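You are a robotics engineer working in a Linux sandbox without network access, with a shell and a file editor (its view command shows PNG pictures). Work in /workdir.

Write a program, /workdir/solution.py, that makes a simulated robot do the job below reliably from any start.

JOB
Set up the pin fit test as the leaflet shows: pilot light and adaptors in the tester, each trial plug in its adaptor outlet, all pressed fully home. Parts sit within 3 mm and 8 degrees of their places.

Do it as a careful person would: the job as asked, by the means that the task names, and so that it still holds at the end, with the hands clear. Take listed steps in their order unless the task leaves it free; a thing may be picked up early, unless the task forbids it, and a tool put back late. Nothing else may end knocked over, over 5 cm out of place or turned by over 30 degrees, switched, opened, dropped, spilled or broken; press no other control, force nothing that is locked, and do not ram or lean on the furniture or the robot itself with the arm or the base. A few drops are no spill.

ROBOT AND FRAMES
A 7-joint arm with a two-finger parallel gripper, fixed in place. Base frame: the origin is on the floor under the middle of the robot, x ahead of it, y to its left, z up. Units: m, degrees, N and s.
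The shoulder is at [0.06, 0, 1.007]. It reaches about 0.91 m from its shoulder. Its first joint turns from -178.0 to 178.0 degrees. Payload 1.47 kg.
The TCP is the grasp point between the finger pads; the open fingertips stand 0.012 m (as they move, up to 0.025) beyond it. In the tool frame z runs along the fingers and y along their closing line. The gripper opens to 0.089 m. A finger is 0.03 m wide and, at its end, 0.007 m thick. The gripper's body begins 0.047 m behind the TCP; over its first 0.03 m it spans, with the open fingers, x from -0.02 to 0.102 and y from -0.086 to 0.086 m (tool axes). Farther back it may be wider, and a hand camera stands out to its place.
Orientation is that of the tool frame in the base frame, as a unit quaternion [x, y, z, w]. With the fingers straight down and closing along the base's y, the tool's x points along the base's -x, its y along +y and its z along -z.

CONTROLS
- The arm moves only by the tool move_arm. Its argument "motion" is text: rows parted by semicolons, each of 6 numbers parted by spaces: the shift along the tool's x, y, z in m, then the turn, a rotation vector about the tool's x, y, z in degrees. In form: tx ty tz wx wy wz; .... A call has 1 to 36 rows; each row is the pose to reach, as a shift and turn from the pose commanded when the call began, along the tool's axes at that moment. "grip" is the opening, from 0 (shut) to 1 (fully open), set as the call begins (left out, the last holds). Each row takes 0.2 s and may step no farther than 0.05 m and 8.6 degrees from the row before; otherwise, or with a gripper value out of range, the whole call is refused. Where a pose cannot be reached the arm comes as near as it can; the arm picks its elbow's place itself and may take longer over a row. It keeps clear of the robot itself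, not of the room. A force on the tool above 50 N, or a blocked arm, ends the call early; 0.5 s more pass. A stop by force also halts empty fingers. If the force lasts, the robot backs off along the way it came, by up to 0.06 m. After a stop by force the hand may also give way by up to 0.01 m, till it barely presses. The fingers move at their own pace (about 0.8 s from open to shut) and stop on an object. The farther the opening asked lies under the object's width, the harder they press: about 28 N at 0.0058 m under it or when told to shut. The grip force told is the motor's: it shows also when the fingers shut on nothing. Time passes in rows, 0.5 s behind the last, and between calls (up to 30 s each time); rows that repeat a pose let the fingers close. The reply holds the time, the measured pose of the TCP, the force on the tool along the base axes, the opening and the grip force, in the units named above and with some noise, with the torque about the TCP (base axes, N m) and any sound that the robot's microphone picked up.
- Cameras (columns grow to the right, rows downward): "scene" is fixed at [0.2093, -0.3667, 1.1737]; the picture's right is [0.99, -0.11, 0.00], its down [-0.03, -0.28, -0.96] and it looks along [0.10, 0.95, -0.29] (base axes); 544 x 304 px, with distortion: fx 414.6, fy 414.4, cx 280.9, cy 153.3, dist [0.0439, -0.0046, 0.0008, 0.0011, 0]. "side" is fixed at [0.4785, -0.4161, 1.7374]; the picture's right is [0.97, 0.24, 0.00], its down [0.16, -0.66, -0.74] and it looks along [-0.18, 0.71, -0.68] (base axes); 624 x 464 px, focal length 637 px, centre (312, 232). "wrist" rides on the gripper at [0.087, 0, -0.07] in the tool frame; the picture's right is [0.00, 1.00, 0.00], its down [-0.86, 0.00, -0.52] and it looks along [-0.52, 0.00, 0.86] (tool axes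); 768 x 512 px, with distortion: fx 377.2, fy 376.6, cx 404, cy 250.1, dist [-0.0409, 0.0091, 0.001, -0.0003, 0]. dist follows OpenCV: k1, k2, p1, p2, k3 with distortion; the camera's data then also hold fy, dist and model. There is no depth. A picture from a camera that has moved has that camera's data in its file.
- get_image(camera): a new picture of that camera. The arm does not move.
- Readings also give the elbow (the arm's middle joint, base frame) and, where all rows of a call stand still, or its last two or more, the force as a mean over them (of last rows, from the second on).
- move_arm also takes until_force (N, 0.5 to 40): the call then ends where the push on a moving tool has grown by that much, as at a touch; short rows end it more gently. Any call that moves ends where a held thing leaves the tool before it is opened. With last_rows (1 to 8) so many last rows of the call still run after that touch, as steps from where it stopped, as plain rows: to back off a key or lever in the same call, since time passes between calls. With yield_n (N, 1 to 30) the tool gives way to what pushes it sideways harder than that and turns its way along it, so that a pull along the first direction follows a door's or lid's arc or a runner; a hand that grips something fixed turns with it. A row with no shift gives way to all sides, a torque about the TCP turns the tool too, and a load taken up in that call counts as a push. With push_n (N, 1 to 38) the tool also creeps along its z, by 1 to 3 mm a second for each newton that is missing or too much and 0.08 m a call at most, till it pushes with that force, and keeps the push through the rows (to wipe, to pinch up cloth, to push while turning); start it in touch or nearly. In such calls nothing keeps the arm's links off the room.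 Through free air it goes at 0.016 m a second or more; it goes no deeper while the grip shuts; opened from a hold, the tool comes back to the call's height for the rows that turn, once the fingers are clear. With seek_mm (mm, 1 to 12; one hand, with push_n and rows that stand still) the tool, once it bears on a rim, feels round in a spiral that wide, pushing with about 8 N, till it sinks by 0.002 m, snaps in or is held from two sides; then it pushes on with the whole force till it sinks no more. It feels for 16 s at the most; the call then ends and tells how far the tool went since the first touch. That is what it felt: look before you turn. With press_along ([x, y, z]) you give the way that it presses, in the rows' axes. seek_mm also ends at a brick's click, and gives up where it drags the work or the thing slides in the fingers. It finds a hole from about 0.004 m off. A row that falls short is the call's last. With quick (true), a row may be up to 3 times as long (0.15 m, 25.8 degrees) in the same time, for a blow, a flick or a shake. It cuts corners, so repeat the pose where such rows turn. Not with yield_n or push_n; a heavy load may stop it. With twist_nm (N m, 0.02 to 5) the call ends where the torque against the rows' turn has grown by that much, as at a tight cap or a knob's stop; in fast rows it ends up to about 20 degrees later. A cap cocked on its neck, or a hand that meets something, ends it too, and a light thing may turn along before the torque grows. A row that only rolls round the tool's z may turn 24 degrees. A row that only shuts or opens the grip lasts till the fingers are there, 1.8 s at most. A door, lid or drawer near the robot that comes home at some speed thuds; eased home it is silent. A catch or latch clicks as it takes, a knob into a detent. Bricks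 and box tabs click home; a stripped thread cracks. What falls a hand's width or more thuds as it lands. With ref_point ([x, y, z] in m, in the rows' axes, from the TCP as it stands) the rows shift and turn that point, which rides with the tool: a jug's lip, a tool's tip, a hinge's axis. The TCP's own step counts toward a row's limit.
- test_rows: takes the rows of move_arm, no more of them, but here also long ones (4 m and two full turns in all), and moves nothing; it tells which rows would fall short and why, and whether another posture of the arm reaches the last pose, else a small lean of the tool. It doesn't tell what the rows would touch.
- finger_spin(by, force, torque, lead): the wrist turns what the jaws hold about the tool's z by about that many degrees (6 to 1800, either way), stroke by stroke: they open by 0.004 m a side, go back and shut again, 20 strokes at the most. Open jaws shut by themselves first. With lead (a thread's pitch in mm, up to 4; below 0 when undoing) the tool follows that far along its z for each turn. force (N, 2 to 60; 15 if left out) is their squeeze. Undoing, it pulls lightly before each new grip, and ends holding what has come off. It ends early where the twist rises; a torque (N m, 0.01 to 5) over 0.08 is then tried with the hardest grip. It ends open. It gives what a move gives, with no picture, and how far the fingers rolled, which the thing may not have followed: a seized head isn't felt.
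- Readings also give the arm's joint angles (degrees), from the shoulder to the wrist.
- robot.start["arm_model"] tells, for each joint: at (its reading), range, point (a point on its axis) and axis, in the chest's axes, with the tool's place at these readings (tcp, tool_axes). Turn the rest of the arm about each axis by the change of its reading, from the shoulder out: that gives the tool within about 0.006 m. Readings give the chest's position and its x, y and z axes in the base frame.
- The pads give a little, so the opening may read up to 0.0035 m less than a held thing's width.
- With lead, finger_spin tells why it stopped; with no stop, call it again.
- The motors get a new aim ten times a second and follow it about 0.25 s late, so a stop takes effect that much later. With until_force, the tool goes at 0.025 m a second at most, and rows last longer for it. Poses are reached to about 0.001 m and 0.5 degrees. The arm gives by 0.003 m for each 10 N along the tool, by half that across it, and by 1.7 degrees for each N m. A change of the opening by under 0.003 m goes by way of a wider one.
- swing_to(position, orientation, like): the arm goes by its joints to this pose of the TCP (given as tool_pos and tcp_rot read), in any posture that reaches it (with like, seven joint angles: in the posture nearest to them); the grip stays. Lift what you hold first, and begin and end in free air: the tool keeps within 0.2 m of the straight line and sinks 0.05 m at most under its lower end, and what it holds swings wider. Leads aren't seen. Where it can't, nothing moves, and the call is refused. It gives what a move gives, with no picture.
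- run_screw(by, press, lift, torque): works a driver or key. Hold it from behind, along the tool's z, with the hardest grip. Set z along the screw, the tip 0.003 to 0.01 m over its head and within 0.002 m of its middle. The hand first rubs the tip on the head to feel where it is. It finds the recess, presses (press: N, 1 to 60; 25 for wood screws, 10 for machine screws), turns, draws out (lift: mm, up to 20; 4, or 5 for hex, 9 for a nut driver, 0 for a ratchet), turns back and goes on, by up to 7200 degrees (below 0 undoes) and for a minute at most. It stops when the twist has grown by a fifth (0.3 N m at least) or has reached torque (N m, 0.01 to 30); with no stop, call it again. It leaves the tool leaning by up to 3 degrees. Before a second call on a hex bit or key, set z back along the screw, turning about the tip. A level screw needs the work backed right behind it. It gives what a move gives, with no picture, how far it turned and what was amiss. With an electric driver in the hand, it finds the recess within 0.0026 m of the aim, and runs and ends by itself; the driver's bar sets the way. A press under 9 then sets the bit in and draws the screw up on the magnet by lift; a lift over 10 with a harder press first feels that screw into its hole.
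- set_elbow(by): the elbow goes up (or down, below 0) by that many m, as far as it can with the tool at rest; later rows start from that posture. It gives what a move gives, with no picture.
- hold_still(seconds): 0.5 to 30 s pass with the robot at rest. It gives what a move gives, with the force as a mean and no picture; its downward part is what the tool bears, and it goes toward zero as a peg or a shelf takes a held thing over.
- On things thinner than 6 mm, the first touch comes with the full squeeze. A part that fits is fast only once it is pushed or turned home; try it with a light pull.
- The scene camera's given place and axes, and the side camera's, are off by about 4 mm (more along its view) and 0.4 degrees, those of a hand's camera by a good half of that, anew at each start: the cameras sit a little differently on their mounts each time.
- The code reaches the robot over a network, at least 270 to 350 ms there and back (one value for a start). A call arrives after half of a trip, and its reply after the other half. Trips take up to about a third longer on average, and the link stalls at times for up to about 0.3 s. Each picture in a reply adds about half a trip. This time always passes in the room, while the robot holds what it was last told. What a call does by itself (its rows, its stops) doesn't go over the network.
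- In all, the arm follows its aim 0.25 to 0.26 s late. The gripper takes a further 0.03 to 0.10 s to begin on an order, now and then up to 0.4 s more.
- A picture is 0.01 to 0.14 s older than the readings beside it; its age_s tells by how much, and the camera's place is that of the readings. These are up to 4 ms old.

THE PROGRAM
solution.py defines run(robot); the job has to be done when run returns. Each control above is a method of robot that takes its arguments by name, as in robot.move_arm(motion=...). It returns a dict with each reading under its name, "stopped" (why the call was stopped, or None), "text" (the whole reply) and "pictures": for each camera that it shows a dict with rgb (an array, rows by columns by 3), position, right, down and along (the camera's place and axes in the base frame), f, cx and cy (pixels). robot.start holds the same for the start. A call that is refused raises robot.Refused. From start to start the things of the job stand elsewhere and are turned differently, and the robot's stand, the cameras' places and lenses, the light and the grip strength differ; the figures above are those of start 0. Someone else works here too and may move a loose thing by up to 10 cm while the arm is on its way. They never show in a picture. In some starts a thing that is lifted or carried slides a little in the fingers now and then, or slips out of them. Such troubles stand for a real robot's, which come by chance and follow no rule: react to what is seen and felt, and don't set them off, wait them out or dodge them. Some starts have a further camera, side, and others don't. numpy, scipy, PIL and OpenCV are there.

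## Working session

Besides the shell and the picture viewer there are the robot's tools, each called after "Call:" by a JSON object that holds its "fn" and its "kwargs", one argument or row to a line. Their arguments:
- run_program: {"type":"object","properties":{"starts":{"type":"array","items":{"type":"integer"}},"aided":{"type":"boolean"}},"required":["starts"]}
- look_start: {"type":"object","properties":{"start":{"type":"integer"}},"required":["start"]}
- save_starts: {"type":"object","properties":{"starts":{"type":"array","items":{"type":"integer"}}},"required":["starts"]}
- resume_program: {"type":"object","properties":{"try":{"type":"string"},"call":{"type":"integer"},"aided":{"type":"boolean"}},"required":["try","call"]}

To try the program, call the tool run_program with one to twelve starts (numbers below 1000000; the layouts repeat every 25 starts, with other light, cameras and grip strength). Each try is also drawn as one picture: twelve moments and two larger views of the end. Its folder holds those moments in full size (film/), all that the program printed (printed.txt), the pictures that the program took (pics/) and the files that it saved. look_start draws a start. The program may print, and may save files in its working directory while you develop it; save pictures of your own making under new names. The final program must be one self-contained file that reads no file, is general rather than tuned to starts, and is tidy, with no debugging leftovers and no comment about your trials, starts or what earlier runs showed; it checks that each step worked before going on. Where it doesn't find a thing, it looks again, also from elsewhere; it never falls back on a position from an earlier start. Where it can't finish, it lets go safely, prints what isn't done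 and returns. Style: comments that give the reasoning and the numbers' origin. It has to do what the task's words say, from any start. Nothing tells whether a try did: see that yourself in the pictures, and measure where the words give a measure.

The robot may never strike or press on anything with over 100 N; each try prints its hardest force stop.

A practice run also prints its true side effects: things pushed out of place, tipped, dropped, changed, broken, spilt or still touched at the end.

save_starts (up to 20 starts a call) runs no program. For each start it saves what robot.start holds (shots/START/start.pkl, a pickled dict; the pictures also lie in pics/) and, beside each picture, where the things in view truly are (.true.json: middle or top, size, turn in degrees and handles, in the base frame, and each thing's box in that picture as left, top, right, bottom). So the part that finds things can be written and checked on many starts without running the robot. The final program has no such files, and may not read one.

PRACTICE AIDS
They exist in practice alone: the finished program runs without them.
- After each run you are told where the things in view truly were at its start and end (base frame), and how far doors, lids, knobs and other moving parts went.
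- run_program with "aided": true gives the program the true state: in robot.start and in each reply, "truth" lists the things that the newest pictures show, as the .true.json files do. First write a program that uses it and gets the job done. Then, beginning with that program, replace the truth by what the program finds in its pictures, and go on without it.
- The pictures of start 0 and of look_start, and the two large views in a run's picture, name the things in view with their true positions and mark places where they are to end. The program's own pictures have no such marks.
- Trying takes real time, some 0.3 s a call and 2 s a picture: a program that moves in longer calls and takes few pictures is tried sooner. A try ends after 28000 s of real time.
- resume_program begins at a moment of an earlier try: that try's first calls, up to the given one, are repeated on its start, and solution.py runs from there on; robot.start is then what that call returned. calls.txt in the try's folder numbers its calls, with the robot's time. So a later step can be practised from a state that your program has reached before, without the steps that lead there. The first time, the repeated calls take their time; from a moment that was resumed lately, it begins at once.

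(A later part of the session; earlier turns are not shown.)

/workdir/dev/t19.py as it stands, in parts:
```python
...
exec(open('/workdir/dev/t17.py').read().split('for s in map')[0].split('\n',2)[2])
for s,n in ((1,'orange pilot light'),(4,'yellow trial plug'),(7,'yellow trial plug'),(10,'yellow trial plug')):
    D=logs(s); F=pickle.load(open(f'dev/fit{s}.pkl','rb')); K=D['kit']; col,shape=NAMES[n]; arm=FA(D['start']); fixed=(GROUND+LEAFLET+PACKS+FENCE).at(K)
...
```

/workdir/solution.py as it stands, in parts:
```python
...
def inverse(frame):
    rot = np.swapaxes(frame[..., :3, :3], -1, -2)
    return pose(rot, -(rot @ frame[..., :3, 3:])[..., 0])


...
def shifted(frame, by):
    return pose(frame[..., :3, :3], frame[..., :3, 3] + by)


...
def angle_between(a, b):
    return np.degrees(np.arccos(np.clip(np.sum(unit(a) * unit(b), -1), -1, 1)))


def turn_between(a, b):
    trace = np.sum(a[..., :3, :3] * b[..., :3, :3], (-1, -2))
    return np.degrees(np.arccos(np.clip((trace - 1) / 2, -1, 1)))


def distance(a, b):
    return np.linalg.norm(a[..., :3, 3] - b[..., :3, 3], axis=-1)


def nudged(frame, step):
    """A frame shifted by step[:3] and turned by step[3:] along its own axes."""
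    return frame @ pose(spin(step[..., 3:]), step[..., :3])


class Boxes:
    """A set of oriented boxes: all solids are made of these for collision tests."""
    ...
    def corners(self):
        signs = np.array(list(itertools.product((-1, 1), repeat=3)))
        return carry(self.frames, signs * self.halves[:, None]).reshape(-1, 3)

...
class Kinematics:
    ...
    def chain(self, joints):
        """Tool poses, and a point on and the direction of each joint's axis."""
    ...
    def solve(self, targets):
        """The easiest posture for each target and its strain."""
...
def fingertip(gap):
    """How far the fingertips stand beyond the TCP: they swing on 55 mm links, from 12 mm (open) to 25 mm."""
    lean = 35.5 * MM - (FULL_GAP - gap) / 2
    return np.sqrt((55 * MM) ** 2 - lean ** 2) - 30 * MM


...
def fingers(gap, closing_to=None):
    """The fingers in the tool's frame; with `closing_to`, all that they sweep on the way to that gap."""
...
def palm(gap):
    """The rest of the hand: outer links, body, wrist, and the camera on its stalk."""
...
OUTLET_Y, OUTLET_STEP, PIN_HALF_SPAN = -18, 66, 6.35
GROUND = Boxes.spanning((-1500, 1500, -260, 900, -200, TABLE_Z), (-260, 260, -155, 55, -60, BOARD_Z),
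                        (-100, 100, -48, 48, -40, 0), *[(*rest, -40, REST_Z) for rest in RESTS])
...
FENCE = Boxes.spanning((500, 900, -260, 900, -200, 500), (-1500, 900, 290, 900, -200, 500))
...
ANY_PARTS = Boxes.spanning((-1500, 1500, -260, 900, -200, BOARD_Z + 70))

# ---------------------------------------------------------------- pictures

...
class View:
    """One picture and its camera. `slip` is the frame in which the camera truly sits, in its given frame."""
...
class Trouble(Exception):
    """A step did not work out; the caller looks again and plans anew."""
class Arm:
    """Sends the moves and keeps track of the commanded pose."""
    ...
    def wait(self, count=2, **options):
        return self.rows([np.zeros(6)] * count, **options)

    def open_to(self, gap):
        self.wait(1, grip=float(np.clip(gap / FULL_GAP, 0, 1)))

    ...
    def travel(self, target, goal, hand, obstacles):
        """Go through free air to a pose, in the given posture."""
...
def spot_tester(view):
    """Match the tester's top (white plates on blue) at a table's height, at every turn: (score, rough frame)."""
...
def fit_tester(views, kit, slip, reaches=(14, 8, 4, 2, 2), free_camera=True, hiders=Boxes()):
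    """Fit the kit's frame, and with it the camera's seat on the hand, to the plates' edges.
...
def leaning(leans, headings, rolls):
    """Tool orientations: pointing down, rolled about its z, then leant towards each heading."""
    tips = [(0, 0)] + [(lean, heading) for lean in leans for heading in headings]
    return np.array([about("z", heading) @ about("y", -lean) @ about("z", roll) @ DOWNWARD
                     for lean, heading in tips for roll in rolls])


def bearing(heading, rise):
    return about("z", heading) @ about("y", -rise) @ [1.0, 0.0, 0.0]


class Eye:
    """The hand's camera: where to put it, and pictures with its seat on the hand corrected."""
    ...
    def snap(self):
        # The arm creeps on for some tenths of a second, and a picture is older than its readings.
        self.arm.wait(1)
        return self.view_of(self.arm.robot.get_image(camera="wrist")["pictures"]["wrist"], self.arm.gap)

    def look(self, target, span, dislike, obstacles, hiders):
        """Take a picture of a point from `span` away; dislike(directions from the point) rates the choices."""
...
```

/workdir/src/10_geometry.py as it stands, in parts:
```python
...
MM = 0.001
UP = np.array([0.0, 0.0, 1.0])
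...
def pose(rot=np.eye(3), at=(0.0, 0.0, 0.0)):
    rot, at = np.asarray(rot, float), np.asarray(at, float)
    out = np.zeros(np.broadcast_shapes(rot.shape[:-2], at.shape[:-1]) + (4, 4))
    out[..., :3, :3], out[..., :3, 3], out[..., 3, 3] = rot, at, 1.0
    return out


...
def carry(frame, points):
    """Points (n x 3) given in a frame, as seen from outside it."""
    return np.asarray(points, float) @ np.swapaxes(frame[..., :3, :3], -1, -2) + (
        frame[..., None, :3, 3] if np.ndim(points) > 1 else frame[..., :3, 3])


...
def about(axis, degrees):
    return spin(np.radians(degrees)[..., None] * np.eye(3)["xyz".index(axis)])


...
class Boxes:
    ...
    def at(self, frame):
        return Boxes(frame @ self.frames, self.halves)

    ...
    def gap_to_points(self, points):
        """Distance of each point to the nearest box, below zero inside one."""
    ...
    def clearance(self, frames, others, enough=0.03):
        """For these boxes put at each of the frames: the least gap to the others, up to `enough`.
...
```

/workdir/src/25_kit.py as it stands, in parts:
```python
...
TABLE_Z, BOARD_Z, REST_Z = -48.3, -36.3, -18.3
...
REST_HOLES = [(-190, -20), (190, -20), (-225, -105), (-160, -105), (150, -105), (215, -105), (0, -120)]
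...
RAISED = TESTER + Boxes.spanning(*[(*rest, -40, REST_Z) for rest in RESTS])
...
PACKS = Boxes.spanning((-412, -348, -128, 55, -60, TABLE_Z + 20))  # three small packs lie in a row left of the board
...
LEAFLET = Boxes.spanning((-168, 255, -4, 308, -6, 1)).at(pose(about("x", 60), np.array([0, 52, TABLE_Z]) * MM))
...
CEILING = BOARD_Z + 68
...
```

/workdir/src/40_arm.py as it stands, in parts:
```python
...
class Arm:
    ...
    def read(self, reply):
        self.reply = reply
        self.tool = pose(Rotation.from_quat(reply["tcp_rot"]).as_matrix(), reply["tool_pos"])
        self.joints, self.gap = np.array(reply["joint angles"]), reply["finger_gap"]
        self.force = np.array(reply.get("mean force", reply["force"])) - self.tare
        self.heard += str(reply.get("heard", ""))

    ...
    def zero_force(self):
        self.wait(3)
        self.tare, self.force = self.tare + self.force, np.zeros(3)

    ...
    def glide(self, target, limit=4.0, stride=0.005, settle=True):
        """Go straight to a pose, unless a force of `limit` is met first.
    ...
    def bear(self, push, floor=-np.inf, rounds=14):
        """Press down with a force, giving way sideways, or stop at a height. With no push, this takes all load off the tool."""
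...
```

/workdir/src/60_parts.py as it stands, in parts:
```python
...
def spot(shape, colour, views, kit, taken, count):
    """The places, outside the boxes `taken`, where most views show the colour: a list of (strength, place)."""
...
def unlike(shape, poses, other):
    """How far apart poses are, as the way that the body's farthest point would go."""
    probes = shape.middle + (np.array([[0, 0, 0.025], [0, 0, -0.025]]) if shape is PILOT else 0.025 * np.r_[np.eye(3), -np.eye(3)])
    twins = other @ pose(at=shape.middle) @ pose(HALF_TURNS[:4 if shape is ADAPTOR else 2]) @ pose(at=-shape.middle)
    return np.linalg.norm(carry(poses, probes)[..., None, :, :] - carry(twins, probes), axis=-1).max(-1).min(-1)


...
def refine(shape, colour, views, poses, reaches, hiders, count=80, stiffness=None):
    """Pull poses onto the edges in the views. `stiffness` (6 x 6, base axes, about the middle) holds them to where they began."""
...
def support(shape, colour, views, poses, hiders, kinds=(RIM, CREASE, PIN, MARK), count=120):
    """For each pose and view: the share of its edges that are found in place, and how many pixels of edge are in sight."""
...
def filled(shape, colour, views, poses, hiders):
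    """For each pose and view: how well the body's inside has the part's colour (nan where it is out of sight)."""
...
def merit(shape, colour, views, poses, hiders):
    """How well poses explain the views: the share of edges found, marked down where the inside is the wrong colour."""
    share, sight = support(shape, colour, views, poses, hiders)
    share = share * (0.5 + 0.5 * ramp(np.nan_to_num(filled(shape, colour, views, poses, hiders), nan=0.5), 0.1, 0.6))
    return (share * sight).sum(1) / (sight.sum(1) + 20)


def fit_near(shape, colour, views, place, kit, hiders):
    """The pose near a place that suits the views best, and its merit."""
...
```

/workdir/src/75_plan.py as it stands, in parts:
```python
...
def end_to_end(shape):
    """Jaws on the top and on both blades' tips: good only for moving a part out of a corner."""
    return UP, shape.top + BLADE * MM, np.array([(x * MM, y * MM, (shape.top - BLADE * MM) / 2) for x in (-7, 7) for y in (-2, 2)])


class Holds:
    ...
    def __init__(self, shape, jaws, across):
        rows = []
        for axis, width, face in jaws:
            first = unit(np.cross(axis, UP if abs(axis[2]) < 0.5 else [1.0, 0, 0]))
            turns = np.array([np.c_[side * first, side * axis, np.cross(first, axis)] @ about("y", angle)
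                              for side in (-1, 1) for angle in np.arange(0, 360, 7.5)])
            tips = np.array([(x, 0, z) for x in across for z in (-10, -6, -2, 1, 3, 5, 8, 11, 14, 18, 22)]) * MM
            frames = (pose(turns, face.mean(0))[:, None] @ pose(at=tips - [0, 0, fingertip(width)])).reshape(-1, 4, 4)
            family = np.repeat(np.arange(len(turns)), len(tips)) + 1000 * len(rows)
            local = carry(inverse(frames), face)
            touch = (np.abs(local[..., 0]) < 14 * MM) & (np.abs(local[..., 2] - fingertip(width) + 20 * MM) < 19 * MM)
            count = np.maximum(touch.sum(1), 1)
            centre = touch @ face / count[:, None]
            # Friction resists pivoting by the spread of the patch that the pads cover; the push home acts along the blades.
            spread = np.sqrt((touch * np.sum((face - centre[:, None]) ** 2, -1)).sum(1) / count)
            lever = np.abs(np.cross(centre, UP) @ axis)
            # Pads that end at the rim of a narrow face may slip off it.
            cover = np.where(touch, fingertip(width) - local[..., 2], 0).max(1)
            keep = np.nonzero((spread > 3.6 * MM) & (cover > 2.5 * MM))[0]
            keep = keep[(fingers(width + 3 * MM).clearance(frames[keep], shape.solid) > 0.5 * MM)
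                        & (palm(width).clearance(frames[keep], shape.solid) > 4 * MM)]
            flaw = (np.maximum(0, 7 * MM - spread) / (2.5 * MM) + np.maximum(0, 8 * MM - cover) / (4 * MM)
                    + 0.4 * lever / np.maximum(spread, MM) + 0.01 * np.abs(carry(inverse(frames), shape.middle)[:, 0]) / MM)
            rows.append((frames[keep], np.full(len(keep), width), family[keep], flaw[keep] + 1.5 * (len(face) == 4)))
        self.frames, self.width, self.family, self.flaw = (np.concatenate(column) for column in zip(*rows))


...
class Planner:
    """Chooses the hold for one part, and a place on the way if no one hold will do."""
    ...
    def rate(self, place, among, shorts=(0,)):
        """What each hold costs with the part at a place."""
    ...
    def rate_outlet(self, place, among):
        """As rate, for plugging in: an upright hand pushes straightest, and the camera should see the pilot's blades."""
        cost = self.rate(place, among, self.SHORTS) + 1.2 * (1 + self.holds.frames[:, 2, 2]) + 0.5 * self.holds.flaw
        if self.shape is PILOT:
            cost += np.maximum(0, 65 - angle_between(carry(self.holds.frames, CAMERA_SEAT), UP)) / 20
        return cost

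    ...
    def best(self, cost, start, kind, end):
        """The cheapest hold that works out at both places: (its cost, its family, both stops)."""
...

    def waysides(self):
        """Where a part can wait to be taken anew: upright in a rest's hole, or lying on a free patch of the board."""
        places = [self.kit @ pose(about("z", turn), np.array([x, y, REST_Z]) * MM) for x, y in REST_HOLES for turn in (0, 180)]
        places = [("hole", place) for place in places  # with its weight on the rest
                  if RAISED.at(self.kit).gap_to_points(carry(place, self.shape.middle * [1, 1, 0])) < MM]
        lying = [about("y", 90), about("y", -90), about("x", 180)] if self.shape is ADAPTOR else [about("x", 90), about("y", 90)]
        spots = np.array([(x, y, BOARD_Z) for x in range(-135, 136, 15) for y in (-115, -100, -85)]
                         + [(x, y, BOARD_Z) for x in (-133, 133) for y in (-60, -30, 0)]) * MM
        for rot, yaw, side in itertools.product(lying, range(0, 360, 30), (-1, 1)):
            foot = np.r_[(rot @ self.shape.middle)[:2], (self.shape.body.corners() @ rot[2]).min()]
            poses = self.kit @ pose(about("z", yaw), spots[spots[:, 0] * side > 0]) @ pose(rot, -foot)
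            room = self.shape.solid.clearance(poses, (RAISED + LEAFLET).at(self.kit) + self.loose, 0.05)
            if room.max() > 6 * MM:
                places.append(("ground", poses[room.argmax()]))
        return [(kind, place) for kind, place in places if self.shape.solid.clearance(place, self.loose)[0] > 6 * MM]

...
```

```bash
cd /workdir; python - <<'EOF'
p='/workdir/src/75_plan.py'; s=open(p).read()
a=s.index("    def waysides(self):"); 
s=s[:a]+'''    def waysides(self, now):
        """Where a part can wait to be taken anew: upright in a rest's hole, or lying on a free patch of the board."""
        places = [self.kit @ pose(about("z", turn), np.array([x, y, REST_Z]) * MM) for x, y in REST_HOLES for turn in (0, 180)]
        places = [("hole", place) for place in places  # with its weight on the rest
                  if RAISED.at(self.kit).gap_to_points(carry(place, self.shape.middle * [1, 1, 0])) < MM]
        if self.shape is ADAPTOR:
            lying = [about("y", 90), about("y", -90), about("x", 180)]
        elif self.shape is PLUG:
            lying = about("x", 90) @ about("z", np.arange(0, 360, 90))
        else:
            lying = [about("x", 90) @ about("z", np.degrees(np.arctan2(now[2, 0], now[2, 1])))]
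        spots = np.array([(x, y, BOARD_Z) for x in range(-135, 136, 15) for y in (-115, -100, -85)]
                         + [(x, y, BOARD_Z) for x in (-133, 133) for y in (-60, -30, 0)]) * MM
        for rot, yaw, side in itertools.product(lying, range(0, 360, 30), (-1, 1)):
            foot = np.r_[(rot @ self.shape.middle)[:2], (self.shape.skin @ rot[2]).min()]
            poses = self.kit @ pose(about("z", yaw), spots[spots[:, 0] * side > 0]) @ pose(rot, -foot)
            room = self.shape.solid.clearance(poses, (RAISED + LEAFLET).at(self.kit) + self.loose, 0.05)
            if room.max() > 6 * MM:
                places.append(("ground", poses[room.argmax()]))
        return [(kind, place) for kind, place in places
                if self.shape.solid.clearance(place, self.loose)[0] > 6 * MM and unlike(self.shape, place, now) > 0.015]

    @staticmethod
    def few(cost, count=1500):
        """An even sample of the holds that cost at most 3 more than the best."""
        good = np.nonzero(cost < cost.min() + 3)[0]
        return np.isin(np.arange(len(cost)), np.random.default_rng(0).permutation(good)[:count])

    def plan(self, start, goals, shunned=()):
        """The next move towards one of the goals, or with none just to a free place: (family, both stops), or None.

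        A straight move is taken unless it is poor (a cost over 3.5) and a way with a halt is cheaper."""
        anyhow = np.ones(len(self.holds.flaw), bool)
        taking = self.rate(start, anyhow) + self.holds.flaw + 2 * np.sum(self.holds.family[:, None] == np.array(shunned), 1)
        plans = [self.best(taking + self.rate_outlet(goal, np.isfinite(taking)), start, "outlet", goal) for goal in goals]
        cheapest, *plan = min(plans, key=lambda plan: plan[0], default=(np.inf, None))
        if cheapest > 3.5 and np.isfinite(taking).any():
            endings = [self.rate_outlet(goal, anyhow) + self.holds.flaw for goal in goals]
            ending = np.min(endings, 0) if goals else np.full(len(anyhow), np.inf)
            first, second, halts = self.few(taking), self.few(ending), []
            for kind, place in self.waysides(start):
                leaving = 1.5 + taking + self.rate(place, first) + 0.6 * (kind == "hole") * (1 + self.holds.frames[:, 2, 2])
                # With no way on from there yet, a place where the part stands more upright may still open one.
                dead_end = 12 - 2 * place[2, 2]
                if leaving.min() + min(ending.min(), dead_end) < cheapest:
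                    onward = self.rate(place, second)
                    halts.append((leaving.min() + min((onward + ending).min(), dead_end), kind, place, leaving, onward, dead_end))
            for hope, kind, place, leaving, onward, dead_end in sorted(halts, key=lambda halt: halt[0])[:25]:
                if hope < cheapest:
                    cost, *moves = self.best(leaving, start, kind, place)
                    cost += min([dead_end] + [self.best(onward + ending, place, "outlet", goal)[0] for ending, goal in zip(endings, goals)])
                    if cost < cheapest:
                        cheapest, plan = cost, moves
        return plan if np.isfinite(cheapest) else None


'''
s=s.replace('''    return UP, shape.top + BLADE * MM, np.array([(x * MM, y * MM, (shape.top - BLADE * MM) / 2) for x in (-7, 7) for y in (-2, 2)])''',
'''    # A plug's flat top lies steady even with one blade gripped, so its patch counts as wider than the tips are.
    spans = (-7, -1, 1, 7) if shape is PLUG else (-7, 7)
    return UP, shape.top + BLADE * MM, np.array([(x * MM, y * MM, (shape.top - BLADE * MM) / 2) for x in spans for y in (-2, 2)])''')
s=s.replace("flaw[keep] + 1.5 * (len(face) == 4)","flaw[keep] + 1.5 * (width > shape.top + MM and axis[2] > 0.5)")
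s=s.replace("keep = np.nonzero((spread > 3.6 * MM)","keep = np.nonzero((spread > 3.5 * MM)")
open(p,'w').write(s)
EOF
export OMP_NUM_THREADS=1 OPENBLAS_NUM_THREADS=1
(python dev/t17.py 1,4,7,2,3,5,6 > /tmp/a.txt 2>&1 &  python dev/t17.py 10,16,0,8,9,11 > /tmp/b.txt 2>&1; wait); cat /tmp/a.txt /tmp/b.txt | awk '/NO PLAN|ground|hole|BOLD|Error|File/ {print; n=1; next} n {print; n=0}'
```

```text
1 orange tilt  91 ground w 28 lean 12 cam-0.0 spare 7.0 -> lean 12 cam-0.0 spare 4.0 short 0 4s
1 orange tilt  90 outlet w 28 lean 68 cam+0.9 spare 4.0 -> lean 23 cam-0.4 spare 7.0 short 4 4s
1 yellow tilt  90 ground w 27 lean 1 cam-0.0 spare 2.5 -> lean 0 cam+0.0 spare 7.0 short 0 10s
1 yellow tilt  90 outlet w 27 lean 68 cam+0.9 spare 5.5 -> lean 23 cam-0.4 spare 7.0 short 0 1s
1 red    tilt  98 hole w 27 lean 15 cam-0.3 spare 5.5 -> lean 83 cam+1.0 spare 7.0 short 0 15s
1 red    tilt   0 outlet w 27 lean 0 cam+0.0 spare 7.0 -> lean 0 cam-0.0 spare 7.0 short 0 4s
4 yellow tilt  91 ground w 16 lean 1 cam+0.0 spare 5.5 -> lean 0 cam+0.0 spare 7.0 short 0 11s
4 yellow tilt  90 outlet w 16 lean 53 cam+0.8 spare 7.0 -> lean 37 cam-0.6 spare 4.0 short 6 1s
7 yellow NO PLAN [152.5081   0.366  -27.8676] 90.36352702508728
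7 red    tilt   0 outlet w 16 lean 15 cam+0.3 spare 7.0 -> lean 15 cam+0.3 spare 5.5 short 6 1s
2 blue NO PLAN [-150.5964   38.904   -27.9794] 90.36484358949771
2 green  tilt   0 outlet w 16 lean 0 cam+0.0 spare 7.0 -> lean 0 cam+0.0 spare 7.0 short 0 4s
2 yellow tilt  90 ground w 27 lean 0 cam-0.0 spare 4.0 -> lean 0 cam-0.0 spare 7.0 short 0 19s
2 yellow tilt  90 outlet w 27 lean 15 cam-0.3 spare 7.0 -> lean 75 cam+1.0 spare 5.5 short 4 1s
3 blue   tilt  90 ground BOLDw 58 lean 31 cam+0.5 spare 1.6 -> lean 30 cam+0.5 spare 5.5 short 0 12s
3 blue   tilt  90 outlet w 16 lean 45 cam-0.7 spare 7.0 -> lean 45 cam+0.7 spare 7.0 short 0 2s
3 green  tilt  90 hole w 27 lean 8 cam-0.1 spare 5.5 -> lean 83 cam+1.0 spare 7.0 short 0 13s
3 green  tilt   0 outlet w 16 lean 0 cam-0.0 spare 7.0 -> lean 0 cam+0.0 spare 7.0 short 0 3s
3 yellow tilt 111 ground w 27 lean 21 cam+0.4 spare 5.5 -> lean 0 cam+0.0 spare 7.0 short 0 19s
3 yellow tilt  90 outlet w 27 lean 75 cam+1.0 spare 7.0 -> lean 15 cam-0.3 spare 7.0 short 0 1s
5 blue   tilt  90 ground w 58 lean 76 cam+1.0 spare 7.0 -> lean 15 cam-0.3 spare 5.5 short 0 11s
5 blue   tilt  90 outlet w 16 lean 75 cam+1.0 spare 7.0 -> lean 15 cam-0.3 spare 7.0 short 0 2s
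6 blue   tilt  90 ground w 58 lean 1 cam-0.0 spare 5.5 -> lean 0 cam+0.0 spare 7.0 short 0 7s
6 blue   tilt  90 outlet w 27 lean 15 cam-0.3 spare 4.0 -> lean 75 cam+1.0 spare 5.5 short 4 1s
6 red    tilt  94 ground w 27 lean 30 cam-0.2 spare 4.0 -> lean 15 cam-0.3 spare 7.0 short 0 17s
6 red    tilt  90 outlet w 27 lean 15 cam-0.3 spare 7.0 -> lean 75 cam+1.0 spare 5.5 short 4 1s
10 white  tilt  90 ground w 27 lean 8 cam-0.1 spare 7.0 -> lean 8 cam-0.1 spare 7.0 short 0 12s
10 white  tilt  90 outlet w 66 lean 60 cam+0.9 spare 7.0 -> lean 30 cam-0.5 spare 7.0 short 0 1s
10 yellow tilt  90 ground w 16 lean 15 cam+0.3 spare 5.5 -> lean 15 cam+0.3 spare 7.0 short 0 10s
10 yellow tilt  90 outlet w 16 lean 53 cam+0.8 spare 7.0 -> lean 37 cam-0.6 spare 4.0 short 6 1s
16 white  tilt  91 ground w 27 lean 8 cam-0.1 spare 7.0 -> lean 8 cam-0.1 spare 4.0 short 0 12s
16 white  tilt  90 outlet w 66 lean 30 cam-0.5 spare 5.5 -> lean 60 cam+0.9 spare 7.0 short 0 1s
16 black  tilt 179 ground w 66 lean 60 cam+0.9 spare 7.0 -> lean 30 cam-0.5 spare 2.5 short 0 10s
16 black  tilt  90 outlet w 66 lean 23 cam-0.4 spare 7.0 -> lean 67 cam+0.9 spare 7.0 short 0 1s
16 yellow tilt  90 ground w 58 lean 1 cam+0.0 spare 5.5 -> lean 0 cam-0.0 spare 7.0 short 0 15s
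16 yellow tilt  90 outlet w 27 lean 7 cam-0.1 spare 5.5 -> lean 83 cam+1.0 spare 2.5 short 0 1s
0 blue   tilt  90 ground w 27 lean 15 cam-0.3 spare 4.0 -> lean 15 cam-0.3 spare 4.0 short 0 12s
0 blue   tilt  90 outlet w 27 lean 60 cam+0.9 spare 5.5 -> lean 30 cam-0.5 spare 7.0 short 0 1s
0 yellow tilt  90 hole w 27 lean 7 cam-0.1 spare 4.0 -> lean 83 cam+1.0 spare 7.0 short 0 17s
0 yellow tilt   0 outlet w 27 lean 0 cam+0.0 spare 5.5 -> lean 0 cam+0.0 spare 5.5 short 0 6s
8 white  tilt  47 ground w 27 lean 54 cam-0.4 spare 2.5 -> lean 53 cam+0.8 spare 7.0 short 0 9s
8 white  tilt  90 outlet w 66 lean 45 cam-0.7 spare 5.5 -> lean 45 cam+0.7 spare 5.5 short 0 1s
8 blue   tilt  90 ground w 58 lean 30 cam+0.5 spare 7.0 -> lean 30 cam+0.5 spare 7.0 short 0 6s
8 blue   tilt  90 outlet w 27 lean 15 cam-0.3 spare 7.0 -> lean 75 cam+1.0 spare 7.0 short 4 1s
9 white  tilt  88 ground w 27 lean 8 cam+0.1 spare 7.0 -> lean 7 cam+0.1 spare 4.0 short 0 10s
9 white  tilt  90 outlet w 66 lean 68 cam+0.9 spare 5.5 -> lean 23 cam-0.4 spare 7.0 short 0 1s
11 white  tilt  91 ground w 27 lean 15 cam+0.3 spare 7.0 -> lean 15 cam+0.3 spare 7.0 short 0 12s
11 white  tilt  90 outlet w 66 lean 68 cam+0.9 spare 5.5 -> lean 23 cam-0.4 spare 7.0 short 0 1s
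11 blue   tilt  90 ground w 58 lean 8 cam+0.1 spare 4.0 -> lean 7 cam+0.1 spare 7.0 short 0 6s
11 blue   tilt  90 outlet w 27 lean 75 cam+1.0 spare 5.5 -> lean 15 cam-0.3 spare 7.0 short 6 1s
```

```bash
cd /workdir; cat > src/90_job.py <<'EOF'
# ---------------------------------------------------------------- the job

@dataclasses.dataclass(eq=False)
class Part:
    name: str
    colour: str
    shape: Shape
    host: "Part"               # the adaptor that it plugs into; None for the tester
    outlet: tuple              # mm, in the host's frame
    place: np.ndarray = None   # None while it is not known
    merit: float = 0.0         # of the fit that gave the place
    last: np.ndarray = None    # where its middle was last known to be
    home: bool = False
    shunned: tuple = ()        # families of holds that failed

    def middle(self):
        return carry(self.place, self.shape.middle)

    def put(self, place):
        self.place = place
        self.last = self.last if place is None else self.middle()


def leaflet_steps():
    """The parts in the leaflet's order. The adaptors' bodies point to the leaflet, so their second outlets are the far ones."""
    white = Part("white adaptor", "white", ADAPTOR, None, (-OUTLET_STEP, OUTLET_Y, 0))
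    black = Part("black adaptor", "black", ADAPTOR, None, (OUTLET_STEP, OUTLET_Y, 0))
    far, near = (0, ADAPTOR_PITCH, ADAPTOR_TOP), (0, 0, ADAPTOR_TOP)
    return [Part("pilot light", "orange", PILOT, None, (0, OUTLET_Y, 0)), white, black,
            Part("blue plug", "blue", PLUG, white, far), Part("green plug", "green", PLUG, black, far),
            Part("yellow plug", "yellow", PLUG, white, near), Part("red plug", "red", PLUG, black, near)]


class Scene:
    """What is known of the kit and the parts, and the looking that keeps it up to date."""

    # (x, y) in the kit's frame in mm; the camera's heading and rise as seen from there; its distance.
    SURVEY = [((0, -18), -90, 55, 0.24), ((0, -18), 180, 55, 0.24), ((-280, -70), -135, 55, 0.28), ((-250, 20), 170, 65, 0.28),
              ((-280, -70), 90, 75, 0.28), ((-230, -50), -40, 55, 0.28), ((0, -120), 90, 70, 0.26), ((0, -18), 0, 55, 0.24),
              ((210, -80), -150, 55, 0.28), ((250, -70), 100, 70, 0.28), ((250, -70), -45, 55, 0.28)]

    def __init__(self, arm):
        self.arm, self.eye, self.kit, self.parts = arm, Eye(arm), None, leaflet_steps()

    def fixed(self, but=None):
        solids = (part.shape.body.at(part.place) for part in self.parts if part.home and part is not but)
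        return sum(solids, (GROUND + LEAFLET + PACKS + FENCE).at(self.kit))

    def loose(self, but=None):
        return sum((part.shape.solid.at(part.place) for part in self.parts
                    if not part.home and part is not but and part.place is not None), Boxes())

    def airspace(self):
        """All that a travelling arm keeps clear of."""
        return sum((part.shape.body.at(part.place) for part in self.parts if part.place is not None),
                   (LEAFLET + FENCE + ANY_PARTS).at(self.kit))

    def hiders(self, but=None):
        return sum((part.shape.body.at(part.place) for part in self.parts if part is not but and part.place is not None),
                   (RAISED + LEAFLET).at(self.kit))

    def goals(self, part):
        """A plug and the pilot light have like blades, and fit either way round."""
        goal = (self.kit if part.host is None else part.host.place) @ pose(at=np.array(part.outlet) * MM)
        return [goal] if part.shape is ADAPTOR else [goal, goal @ pose(about("z", 180))]

    def look_from(self, target, heading, rise, span):
        wish = self.kit[:3, :3] @ bearing(heading, rise)
        return self.eye.look(target, span, lambda sides: angle_between(sides, wish) / 12, self.airspace(), LEAFLET.at(self.kit))

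    def survey(self, turn=0):
        """Pictures of the whole work place; `turn` moves every viewpoint round by so many degrees."""
        views = (self.look_from(carry(self.kit, np.r_[place, -20] * MM), heading + turn, rise, span)
                 for place, heading, rise, span in self.SURVEY)
        return [view for view in views if view is not None]

    def find_tester(self):
        """Fix the kit's frame and the camera's seat; returns the pictures taken for that."""
        score, self.kit = max((spot_tester(View(picture)) for picture in self.arm.robot.start["pictures"].values()), key=lambda found: found[0])
        print("tester score", score)
        view = self.look_from(self.kit[:3, 3], -90, 60, 0.3)
        score, self.kit = spot_tester(view)
        self.kit, _, count = fit_tester([view], self.kit, self.eye.slip, free_camera=False)
        print("tester score", score, count)
        views = [view] + self.survey()
        self.kit, self.eye.slip, count = fit_tester(views, self.kit, self.eye.slip)
        print("tester count", count)
        return views

    def accept(self, part, score, place):
        # White is also the colour of plates, leaflet and glare, so chance fits reach higher there.
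        if score < (0.42 if part.colour == "white" else 0.32):
            return False
        part.put(place)
        part.merit = score
        return True

    def close_views(self, part, centre, count):
        """Close pictures of a place from well different sides; low ones show the blades under a standing part."""
        views = []

        def dislike(sides):
            cost = np.abs(np.degrees(np.arcsin(sides[:, 2])) - (28 if part.shape is PILOT else 45)) / 12
            return cost + sum(np.maximum(0, 75 - angle_between(sides, view.eye - centre)) / 15 for view in views)

        for _ in range(count):
            view = self.eye.look(centre, 0.175, dislike, self.airspace(), self.hiders(part))
            views += [view] * (view is not None)
        return views

    def inspect(self, part, centre):
        """Look closely for the part at a place; tells whether it is there."""
        views = self.close_views(part, centre, 2)
        score, place = fit_near(part.shape, part.colour, views, centre, self.kit, self.hiders(part))
        if place is not None and (0.2 < score < 0.42 or part.shape is PILOT and score > 0.2):
            centre = carry(place, part.shape.middle)
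            views += self.close_views(part, centre, 1)
            score, place = fit_near(part.shape, part.colour, views, centre, self.kit, self.hiders(part))
        self.recent = views
        return self.accept(part, score, place)

    def identify(self, part, views, doubts=0):
        """Fit the part where the views show its colour; the likeliest `doubts` places get close pictures too."""
        taken = sum((other.shape.body.at(other.place) for other in self.parts if other is not part and other.place is not None), Boxes())
        fits = []
        for _, centre in spot(part.shape, part.colour, views, self.kit, taken, 7 if part.colour == "black" else 3):
            score, place = fit_near(part.shape, part.colour, views, centre, self.kit, self.hiders(part))
            fits.append((score, place, centre if score < 0.2 else carry(place, part.shape.middle)))
            if score > 0.47:
                break
        fits.sort(key=lambda fit: -fit[0])
        if fits and self.accept(part, *fits[0][:2]) and not doubts:
            return True
        return any(self.inspect(part, centre) for _, _, centre in fits[:doubts])

    def locate(self, part):
        """Get the part's place from close pictures: where it was, else round there, else anywhere."""
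        if part.place is not None and self.inspect(part, part.middle()):
            return True
        part.put(None)
        if part.last is not None:
            print(f"looking round for the {part.name}")
            ground = part.last + (self.kit[2, 3] - 0.02 - part.last[2]) * UP
            views = [self.look_from(ground, heading, 62, 0.27) for heading in (-150, -30, 90)]
            if self.identify(part, [view for view in views if view is not None], 1):
                return True
        for turn in (40, -50):
            print(f"looking everywhere for the {part.name}")
            part.put(None)
            if self.identify(part, self.survey(turn), 3):
                return True
        part.put(None)
        return False

    def gone(self, part, view):
        """Whether a view shows that the part is no longer at its place."""
        hiders = self.hiders(part)
        if np.isnan(filled(part.shape, part.colour, [view], part.place[None], hiders)[0, 0]):
            return False
        near = refine(part.shape, part.colour, [view], part.place[None], (2, 1.5), hiders, stiffness=firmness(np.eye(3), [10] * 6))
        score = merit(part.shape, part.colour, [view], near, hiders)[0]
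        print("gone?", part.name, round(score, 2), round(part.merit, 2))
        return score < 0.5 * part.merit


def firmness(axes, weights):
    """A stiffness for refine: weights along and about three axes. A whole outline in one view weighs about 75."""
    both = np.kron(np.diag([1, 0.015]), axes)  # a turn counts by the way of a point 15 mm out
    return both @ np.diag(weights) @ both.T


class Job(Scene):
    """Takes the parts to their outlets."""

    SEATING_PUSH = 30  # N, a firm thumb; the blades slide at 2 to 5 N, and the last millimetres take over 13

    def hand(self, gap):
        return fingers(gap) + palm(gap)

    def planner(self, part, bold=False):
        return Planner(self.arm, part.shape, self.kit, self.fixed(), self.loose(part), bold)

    def rise(self):
        """Straight up till the fingers are over all loose parts."""
        lowest = self.hand(self.arm.gap).at(self.arm.tool).corners()[:, 2].min()
        self.arm.bear(0)
        if lowest < self.kit[2, 3] + CEILING * MM + 0.005:
            self.arm.glide(shifted(self.arm.tool, (self.kit[2, 3] + CEILING * MM + 0.015 - lowest) * UP), 12, 0.01, False)

    def let_go(self, stop):
        """Open and come away from a part, the way the fingers slide off it."""
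        self.arm.bear(0)
        self.arm.open_to(stop.opening)
        moved = (self.arm.tool - stop.tool)[:3, 3] * [1, 1, 0]
        self.arm.glide(shifted(stop.out, moved), 12, settle=False)
        self.arm.glide(shifted(stop.above, moved), 12, 0.01, False)

    def pick(self, part, stop):
        arm = self.arm
        arm.open_to(stop.opening)
        arm.travel(stop.above, stop.joints, self.hand(stop.opening), self.airspace())
        view = self.eye.snap()
        if self.gone(part, view) and not part.doubted:
            part.doubted = True
            raise Trouble(f"the {part.name} is no longer where it was")
        part.doubted = False
        arm.zero_force()
        there = arm.glide(stop.out, stride=0.01) and arm.glide(stop.tool, 3)
        print("pick at", ((arm.tool - stop.tool)[:3, 3] / MM).round(1), arm.force.round(1))
        if there or distance(arm.tool, stop.tool) < 2 * MM:
            arm.open_to(0)
            arm.wait(2)
            print("gap", round(arm.gap / MM, 1), "of", round(stop.width / MM, 1), arm.force.round(1))
            if -4.5 * MM < arm.gap - stop.width < 2 * MM:
                arm.glide(stop.above, 15, settle=False)
                part.put(None)
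                self.check_hold(part, stop.width)
                return
        self.let_go(stop)
        raise Trouble(f"the fingers did not get round the {part.name}")

    def check_hold(self, part, width):
        part.last = self.arm.tool[:3, 3]
        if self.arm.gap < min(0.5 * width, 0.012):
            raise Trouble(f"the {part.name} slipped from the fingers")

    def see_in_hand(self, part, hold):
        """The hold as a picture shows it. The pads centre and square the part, but it can slide and pivot between them."""
        view = self.eye.snap()
        view.clear[:] = 1
        shape, hiders = part.shape, fingers(self.arm.gap + 3 * MM).at(view.tool)
        pad = pose(at=(0, 0, fingertip(self.arm.gap) - 0.008))
        slides = np.array([(x * MM, 0, z * MM, 0, np.radians(turn), 0) for x in (0, -4, 4, -9, 9) for z in (0, -4, 4, -9, 9) for turn in (0, -9, 9, -20, 20)])
        poses = view.tool @ nudged(pad, slides) @ inverse(pad) @ inverse(hold)
        expected = poses[0]
        stiffness = firmness(view.tool[:3, :3], [4, 1000, 4, 1000, 6, 1000])
        poses = refine(shape, part.colour, [view], poses, (3, 2.5, 2, 1.5), hiders, 100, stiffness)
        score = merit(shape, part.colour, [view], poses, hiders)
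        best = np.argmax(score - 0.012 * unlike(shape, poses, expected) / MM)
        place = poses[best]
        if shape is PILOT:
            twins = place @ pose(about("z", np.arange(-20, 21, 1.0)))
            share, sight = support(shape, part.colour, [view], twins, hiders, (PIN,), 80)
            fit = (share * sight)[:, 0] - 0.02 * np.arange(-20, 21) ** 2
            print("yaw", fit.argmax() - 20, (share * sight)[::4, 0].round())
            place = twins[fit.argmax()]
        change = inverse(view.tool) @ (place - expected)
        print("in hand", score[best].round(2), score[0].round(2), (change[:3, 3] / MM).round(1), turn_between(place, expected).round(1))
        self.held = (view, place, expected)
        return inverse(place) @ view.tool

    def carry_to(self, part, stop):
        load = part.shape.solid.at(inverse(stop.hold))
        part.last = self.arm.tool[:3, 3]
        self.arm.travel(stop.above, stop.joints, self.hand(stop.width) + load, self.airspace(), carry(inverse(stop.hold), part.shape.middle))
        self.check_hold(part, stop.width)

    def insert(self, part, stop):
        """Bring the blades into their slots or hole and push them in lightly; tells whether they went in."""
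        arm = self.arm
        rim = shifted(stop.place @ stop.hold, BLADE * MM * UP)
        arm.zero_force()
        if not arm.glide(shifted(rim, 3 * MM * UP), 3):
            return False
        arm.glide(shifted(rim, -5 * MM * UP), 3, 0.0015, False)
        print("first touch", ((arm.tool - rim)[:3, 3] / MM).round(1), arm.force.round(1))
        arm.bear(8, rim[2, 3] - 5 * MM)
        print("borne", ((arm.tool - rim)[:3, 3] / MM).round(1), arm.force.round(1))
        if arm.tool[2, 3] > rim[2, 3] - 4 * MM:
            arm.bear(2)
            arm.wait(3, push_n=10, seek_mm=4, press_along=(-UP @ arm.tool[:3, :3]).round(4).tolist())
            print("sought", ((arm.tool - rim)[:3, 3] / MM).round(1), arm.force.round(1), arm.reply["text"][:300])
            if arm.tool[2, 3] > rim[2, 3] - 4 * MM:
                return False
        arm.bear(12 if stop.kind == "outlet" else 3, stop.tool[2, 3] - (0 if stop.kind == "outlet" else MM))
        print("in", ((arm.tool - rim)[:3, 3] / MM).round(1), arm.force.round(1), arm.heard)
        return arm.tool[2, 3] < rim[2, 3] - 7 * MM

    def lay(self, stop):
        """Lower a part till it touches."""
        self.arm.zero_force()
        if not self.arm.glide(shifted(stop.tool, 3 * MM * UP), 3):
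            return distance(self.arm.tool, stop.tool) < 6 * MM
        self.arm.glide(shifted(stop.tool, -2 * MM * UP), 1.5, 0.001, False)
        print("laid", ((self.arm.tool - stop.tool)[:3, 3] / MM).round(1), self.arm.force.round(1))
        return True

    def deliver(self, part, stop, origin):
        """Take the held part to a stop and leave it; if that fails, leave it where it can be taken again. Returns the stop used."""
        hold, width, planner = stop.hold, stop.width, self.planner(part, bold=True)
        tries = [(stop.kind, stop.place)] * 3 + [("ground", origin)]
        self.carry_to(part, stop)
        for kind, place in itertools.chain(tries, planner.waysides(origin)):
            if planner.stop(kind, place, hold, width) is None:
                continue
            for _ in range(2):
                hold = self.see_in_hand(part, hold)
                stop = self.planner(part).stop(kind, place, hold, width) or planner.stop(kind, place, hold, width)
                if stop is None:
                    break
                far = distance(stop.above, self.arm.tool) > 0.03
                self.carry_to(part, stop)
                if not far:
                    break
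            if stop is None:
                continue
            done = self.lay(stop) if kind == "ground" else self.insert(part, stop)
            self.check_hold(part, width)
            if done:
                part.put(shifted(place, (self.arm.tool[2, 3] - (place @ hold)[2, 3]) * UP * (kind == "outlet")))
                self.let_go(stop)
                return stop
            print(f"the {part.name} did not go in")
            self.arm.bear(0)
            self.arm.glide(stop.above, 15, settle=False)
        raise Trouble(f"no place to leave the {part.name}")

    def touch_from_above(self, points, obstacles, lift):
        """A tool orientation and posture in which the shut fingertips reach the points with most room."""
        turns = self.kit[:3, :3] @ leaning((10, 20), range(0, 360, 45), range(0, 360, 30))
        tools = pose(turns[:, None], points - fingertip(0) * turns[:, None, :, 2])
        room = self.hand(0).clearance(shifted(tools, MM * UP), obstacles, 0.012).reshape(len(turns), -1).min(1)
        joints, strain = self.arm.kin.solve(shifted(tools[:, 0], lift * UP))
        cost = strain + angle_between(turns[:, :, 2], -UP) / 8 + np.where(room > MM, 1 - room / 0.012, np.inf) + np.abs(joints - self.arm.joints).max(1) / 300
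        if np.isinf(cost.min()):
            raise Trouble("no room for the fingertips")
        return tools[cost.argmin()], joints[cost.argmin()]

    def press(self, part):
        """Press a part home with the shut fingertips over its blades; tells whether its top came down to its height."""
        arm, goal = self.arm, self.goals(part)[0]
        top = carry(goal, [0, 0, part.shape.top])
        lift = max(0.025, self.kit[2, 3] + CEILING * MM + 0.012 - top[2])
        tools, joints = self.touch_from_above(top[None], self.fixed(part) + self.loose(part), lift)
        arm.open_to(0)
        arm.travel(shifted(tools[0], lift * UP), joints, self.hand(0), self.airspace())
        arm.zero_force()
        if arm.glide(shifted(tools[0], (part.place[2, 3] - goal[2, 3] + 3 * MM) * UP), 3):
            arm.glide(shifted(tools[0], -4 * MM * UP), 3, 0.0015, False)
        print("press touch", ((arm.tool - tools[0])[:3, 3] / MM).round(1), arm.force.round(1))
        arm.bear(self.SEATING_PUSH, tools[0, 2, 3] - 4 * MM)
        print("pressed", ((arm.tool - tools[0])[:3, 3] / MM).round(1), arm.force.round(1), arm.heard)
        arm.bear(4)
        proud = arm.tool[2, 3] - tools[0, 2, 3]
        print("eased", ((arm.tool - tools[0])[:3, 3] / MM).round(1), arm.force.round(1))
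        arm.bear(0)
        arm.glide(shifted(tools[0], lift * UP), 12, 0.01, False)
        part.put(min(self.goals(part), key=lambda goal: turn_between(goal, part.place)))
        return abs(proud) < 2 * MM

    def in_outlet(self, part):
        offset = inverse(self.goals(part)[0]) @ part.place
        return np.linalg.norm(offset[:2, 3]) < 3 * MM and offset[2, 3] < 0.012 and angle_between(offset[:3, 2], UP) < 10

    def move(self, part):
        plan = self.planner(part).plan(part.place, self.goals(part), part.shunned) or self.planner(part, True).plan(part.place, self.goals(part), part.shunned)
        if plan is None:
            raise Trouble(f"no hold for the {part.name}")
        family, take, leave = plan
        print("plan", leave.kind, round(take.width / MM), angle_between(take.tool[:3, 2], -UP).round(), angle_between(leave.tool[:3, 2], -UP).round())
        part.shunned += (family,)
        self.pick(part, take)
        part.shunned = part.shunned[:-1]
        return self.deliver(part, leave, take.place).kind == "outlet"

    def plug_in(self, part):
        part.doubted = False
        for _ in range(10):
            try:
                if not self.locate(part):
                    return False
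                self.arm.heard = ""
                if (self.in_outlet(part) or self.move(part)) and self.press(part):
                    part.home = True
                    return True
            except Trouble as trouble:
                print(trouble)
                self.rise()
        return False

    def do(self):
        views = self.find_tester()
        for part in sorted(self.parts, key=lambda part: part.shape is ADAPTOR):
            self.identify(part, views)
        for part in self.parts:
            print("==", part.name, self.arm.reply["time"])
            if not self.plug_in(part):
                print("not done:", part.name)
                if part.shape is ADAPTOR:
                    return


def run(robot):
    Job(Arm(robot)).do()
EOF
cat > dev/trace.py <<'EOF'


# ---- development tracing
import pickle as _pickle
_LOG = []
def _wrap(cls, name, after):
    f = getattr(cls, name)
    def g(self, *a, **k):
        r = f(self, *a, **k)
        after(self, r, *a, **k)
        return r
    setattr(cls, name, g)
def _pic(self, view, picture, gap):
    view.index = len(_LOG)
    _LOG.append(dict(tag='pic', pic=dict(picture, rgb=cv2.imencode('.png', picture['rgb'])[1]), gap=gap, time=self.arm.reply['time']))
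_wrap(Eye, 'view_of', _pic)
def _acc(self, r, part, score, place):
    _LOG.append(dict(tag='fit', name=part.name, score=score, place=place, ok=r))
    if not r: print('   low fit', part.name, round(score, 2))
_wrap(Scene, 'accept', _acc)
_wrap(Job, 'see_in_hand', lambda self, r, part, hold: _LOG.append(dict(tag='hand', name=part.name, before=hold, after=r)))
def run(robot):
    job = Job(Arm(robot))
    try:
        job.do()
    finally:
        _pickle.dump(dict(log=_LOG, kit=job.kit, slip=job.eye.slip, seat=job.eye.seat, parts={p.name: (p.place, p.home) for p in job.parts},
                          start={k: v for k, v in robot.start.items() if k != 'pictures'}), open('trace.pkl', 'wb'))
EOF
cat src/*.py dev/trace.py > solution.py; python -c "exec(open('solution.py').read())"
```

```text
(no output)
```

Call:
{"fn": "run_program", "kwargs": {
  "starts": [0,4]
}}

```text
start 0: the program crashed; ended at 1414 s after 906 calls; force stops 0; side effects: trial plug yellow is still touched; picture: runs/010_start0/film.png
truly, at the start (base frame, m): orange pilot light middle [0.22, 0.508, 0.786], turned -49.0 degrees; white twin adaptor middle [0.123, 0.74, 0.772], turned 104.0 degrees; black twin adaptor middle [0.545, 0.406, 0.772], turned -121.0 degrees; blue trial plug middle [0.223, 0.59, 0.77], turned -172.0 degrees; green trial plug middle [0.407, 0.294, 0.779], turned -16.0 degrees; yellow trial plug middle [0.419, 0.431, 0.77], turned -58.0 degrees; red trial plug middle [0.16, 0.542, 0.779], turned -83.0 degrees; pin fit test work board middle [0.318, 0.545, 0.765], turned -45.0 degrees; pin fit tester middle [0.352, 0.579, 0.78], turned -45.0 degrees
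truly, at the end (base frame, m): orange pilot light middle [0.341, 0.567, 0.807], turned 135.0 degrees; white twin adaptor middle [0.306, 0.626, 0.804], turned -45.0 degrees; black twin adaptor middle [0.399, 0.533, 0.804], turned -45.0 degrees; blue trial plug middle [0.318, 0.638, 0.839], turned 135.0 degrees; green trial plug middle [0.411, 0.544, 0.839], turned 135.0 degrees; yellow trial plug middle [0.515, 0.333, 0.943], turned 31.0 degrees; red trial plug middle [0.16, 0.542, 0.779], turned -83.0 degrees; pin fit test leaflet middle [0.491, 0.657, 0.883], turned -45.0 degrees; pin fit tester middle [0.352, 0.579, 0.78], turned -45.0 degrees; pin fit test work board middle [0.318, 0.545, 0.765], turned -45.0 degrees
truly, parts that move: white sample box inner wall turns from 90 (shut) to 0 (open) degrees: 0 at the start, 0 to 0 on the way, 0 at the end; white sample box left front ear turns from 90 (shut) to 0 (open) degrees: -0 at the start, -0 to -0 on the way, -0 at the end; white sample box wall top turns from 90 (shut) to 0 (open) degrees: -0 at the start, -0 to -0 on the way, -0 at the end; white sample box front wall turns from 90 (shut) to 0 (open) degrees: -0 at the start, -0 to -0 on the way, -0 at the end; white sample box left side turns from 90 (shut) to 0 (open) degrees: -0 at the start, -0 to -0 on the way, -0 at the end; white sample box right front ear turns from 90 (shut) to 0 (open) degrees: -0 at the start, -0 to -0 on the way, -0 at the end; red wire root turns from -90 (shut) to 90 (open) degrees: -0 at the start, -0 to -0 on the way, -0 at the end
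.58
pick at [-0.7  0.2  0.1] [-0.2 -0.8  0.5]
gap 16.1 of 15.7 [-0.  -0.   0.9]
in hand 0.33 0.33 [1.3 0.  1. ] 0.5
first touch [ 1.3  0.8 -4. ] [ 2.   1.6 -0.7]
borne [ 1.4  1.  -5. ] [ 0.3 -0.4  2.9]
in [  1.3   0.8 -11.2] [-0.3  0.2 11.4] 
press touch [ 0.4 -0.3  4.6] [-0.3 -0.6 -0.5]
pressed [ 0.1 -0.6 -0.5] [-0.3 -0.6 28.1] snap
eased [-0.6 -1.2 -0.2] [-0.3 -0.3  4.5]
== yellow plug 1258.8
plan hole 27 8.0 83.0
gone? yellow plug 0.66 0.6
pick at [0.8 0.2 0.5] [-0.8 -0.4 -0.6]
gap 27.6 of 27.3 [ 0.3 -0.1  0.7]
no free way for the arm
looking round for the yellow plug
   low fit yellow plug 0.18
trying another viewpoint: move refused: it found no way there; nothing moved
   low fit yellow plug 0.08
looking everywhere for the yellow plug
   low fit yellow plug 0.23
Traceback (most recent call last):
  File "solution.py", line 1711, in run
    job.do()
    ~~~~~~^^
  File "solution.py", line 1679, in do
    if not self.plug_in(part):
           ~~~~~~~~~~~~^^^^^^
  File "solution.py", line 1662, in plug_in
    if not self.locate(part):
           ~~~~~~~~~~~^^^^^^
  File "solution.py", line 1442, in locate
    if self.identify(part, self.survey(turn), 3):
       ~~~~~~~~~~~~~^^^^^^^^^^^^^^^^^^^^^^^^^^^^
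  File "solution.py", line 1426, in identify
    return any(self.inspect(part, centre) for _, _, centre in fits[:doubts])
  File "solution.py", line 1426, in <genexpr>
    return any(self.inspect(part, centre) for _, _, centre in fits[:doubts])
               ~~~~~~~~~~~~^^^^^^^^^^^^^^
  File "solution.py", line 1406, in inspect
    score, place = fit_near(part.shape, part.colour, views, centre, self.kit, self.hiders(part))
                   ~~~~~~~~^^^^^^^^^^^^^^^^^^^^^^^^^^^^^^^^^^^^^^^^^^^^^^^^^^^^^^^^^^^^^^^^^^^^^
  File "solution.py", line 994, in fit_near
    views = best_views(views, place, hiders, 4)
  File "solution.py", line 979, in best_views
    while len(chosen) < count and worth.max() > 0.5:
                                  ~~~~~~~~~^^
ValueError: zero-size array to reduction operation maximum which has no identity

start 4: the program crashed; ended at 1770 s after 1177 calls; force stops 0; side effects: trial plug yellow is still touched; picture: runs/010_start4/film.png
truly, at the start (base frame, m): orange pilot light middle [0.252, 0.513, 0.774], turned -97.0 degrees; white twin adaptor middle [0.397, 0.48, 0.778], turned 53.0 degrees; black twin adaptor middle [0.61, 0.188, 0.77], turned -16.0 degrees; blue trial plug middle [0.307, 0.586, 0.791], turned -67.0 degrees; green trial plug middle [0.722, 0.251, 0.779], turned -39.0 degrees; yellow trial plug middle [0.592, 0.322, 0.776], turned 101.0 degrees; red trial plug middle [0.382, 0.406, 0.77], turned 130.0 degrees
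truly, at the end (base frame, m): orange pilot light middle [0.517, 0.461, 0.807], turned 135.0 degrees; white twin adaptor middle [0.483, 0.52, 0.804], turned -45.0 degrees; black twin adaptor middle [0.576, 0.427, 0.804], turned -46.0 degrees; blue trial plug middle [0.495, 0.532, 0.839], turned 135.0 degrees; green trial plug middle [0.588, 0.439, 0.839], turned 135.0 degrees; yellow trial plug middle [0.559, 0.315, 0.876], turned 69.0 degrees; red trial plug middle [0.382, 0.406, 0.77], turned 130.0 degrees; pin fit tester middle [0.529, 0.473, 0.78], turned -45.0 degrees; pin fit test work board middle [0.495, 0.439, 0.765], turned -45.0 degrees; pin fit test leaflet middle [0.667, 0.552, 0.883], turned -45.0 degrees
truly, parts that move: white sample box inner wall turns from 90 (shut) to 0 (open) degrees: 0 at the start, 0 to 0 on the way, 0 at the end; white sample box wall top turns from 90 (shut) to 0 (open) degrees: -0 at the start, -0 to -0 on the way, -0 at the end; white sample box left front ear turns from 90 (shut) to 0 (open) degrees: -0 at the start, -0 to -0 on the way, -0 at the end; white sample box front wall turns from 90 (shut) to 0 (open) degrees: -0 at the start, -0 to -0 on the way, -0 at the end; white sample box right front ear turns from 90 (shut) to 0 (open) degrees: -0 at the start, -0 to -0 on the way, -0 at the end; white sample box left side turns from 90 (shut) to 0 (open) degrees: -0 at the start, -0 to -0 on the way, -0 at the end; terminal screw turns from 720 (shut) to 0 (open) degrees: 720 at the start, 720 to 720 on the way, 720 at the end
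8 0.62
pick at [0.5 0.3 1. ] [-0.5 -0.3  0.4]
gap 15.8 of 15.7 [ 0.1 -0.2  0.2]
move refused: it found no way there; nothing moved
looking round for the yellow plug
trying another viewpoint: move refused: it found no way there; nothing moved
trying another viewpoint: move refused: it found no way there; nothing moved
trying another viewpoint: move refused: it found no way there; nothing moved
trying another viewpoint: move refused: it found no way there; nothing moved
trying another viewpoint: move refused: it found no way there; nothing moved
trying another viewpoint: move refused: it found no way there; nothing moved
   low fit yellow plug 0.28
   low fit yellow plug 0.09
looking everywhere for the yellow plug
   low fit yellow plug 0.27
   low fit yellow plug 0.09
Traceback (most recent call last):
  File "solution.py", line 1711, in run
    job.do()
    ~~~~~~^^
  File "solution.py", line 1679, in do
    if not self.plug_in(part):
           ~~~~~~~~~~~~^^^^^^
  File "solution.py", line 1662, in plug_in
    if not self.locate(part):
           ~~~~~~~~~~~^^^^^^
  File "solution.py", line 1442, in locate
    if self.identify(part, self.survey(turn), 3):
       ~~~~~~~~~~~~~^^^^^^^^^^^^^^^^^^^^^^^^^^^^
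  File "solution.py", line 1426, in identify
    return any(self.inspect(part, centre) for _, _, centre in fits[:doubts])
  File "solution.py", line 1426, in <genexpr>
    return any(self.inspect(part, centre) for _, _, centre in fits[:doubts])
               ~~~~~~~~~~~~^^^^^^^^^^^^^^
  File "solution.py", line 1406, in inspect
    score, place = fit_near(part.shape, part.colour, views, centre, self.kit, self.hiders(part))
                   ~~~~~~~~^^^^^^^^^^^^^^^^^^^^^^^^^^^^^^^^^^^^^^^^^^^^^^^^^^^^^^^^^^^^^^^^^^^^^
  File "solution.py", line 994, in fit_near
    views = best_views(views, place, hiders, 4)
  File "solution.py", line 979, in best_views
    while len(chosen) < count and worth.max() > 0.5:
                                  ~~~~~~~~~^^
ValueError: zero-size array to reduction operation maximum which has no identity
```

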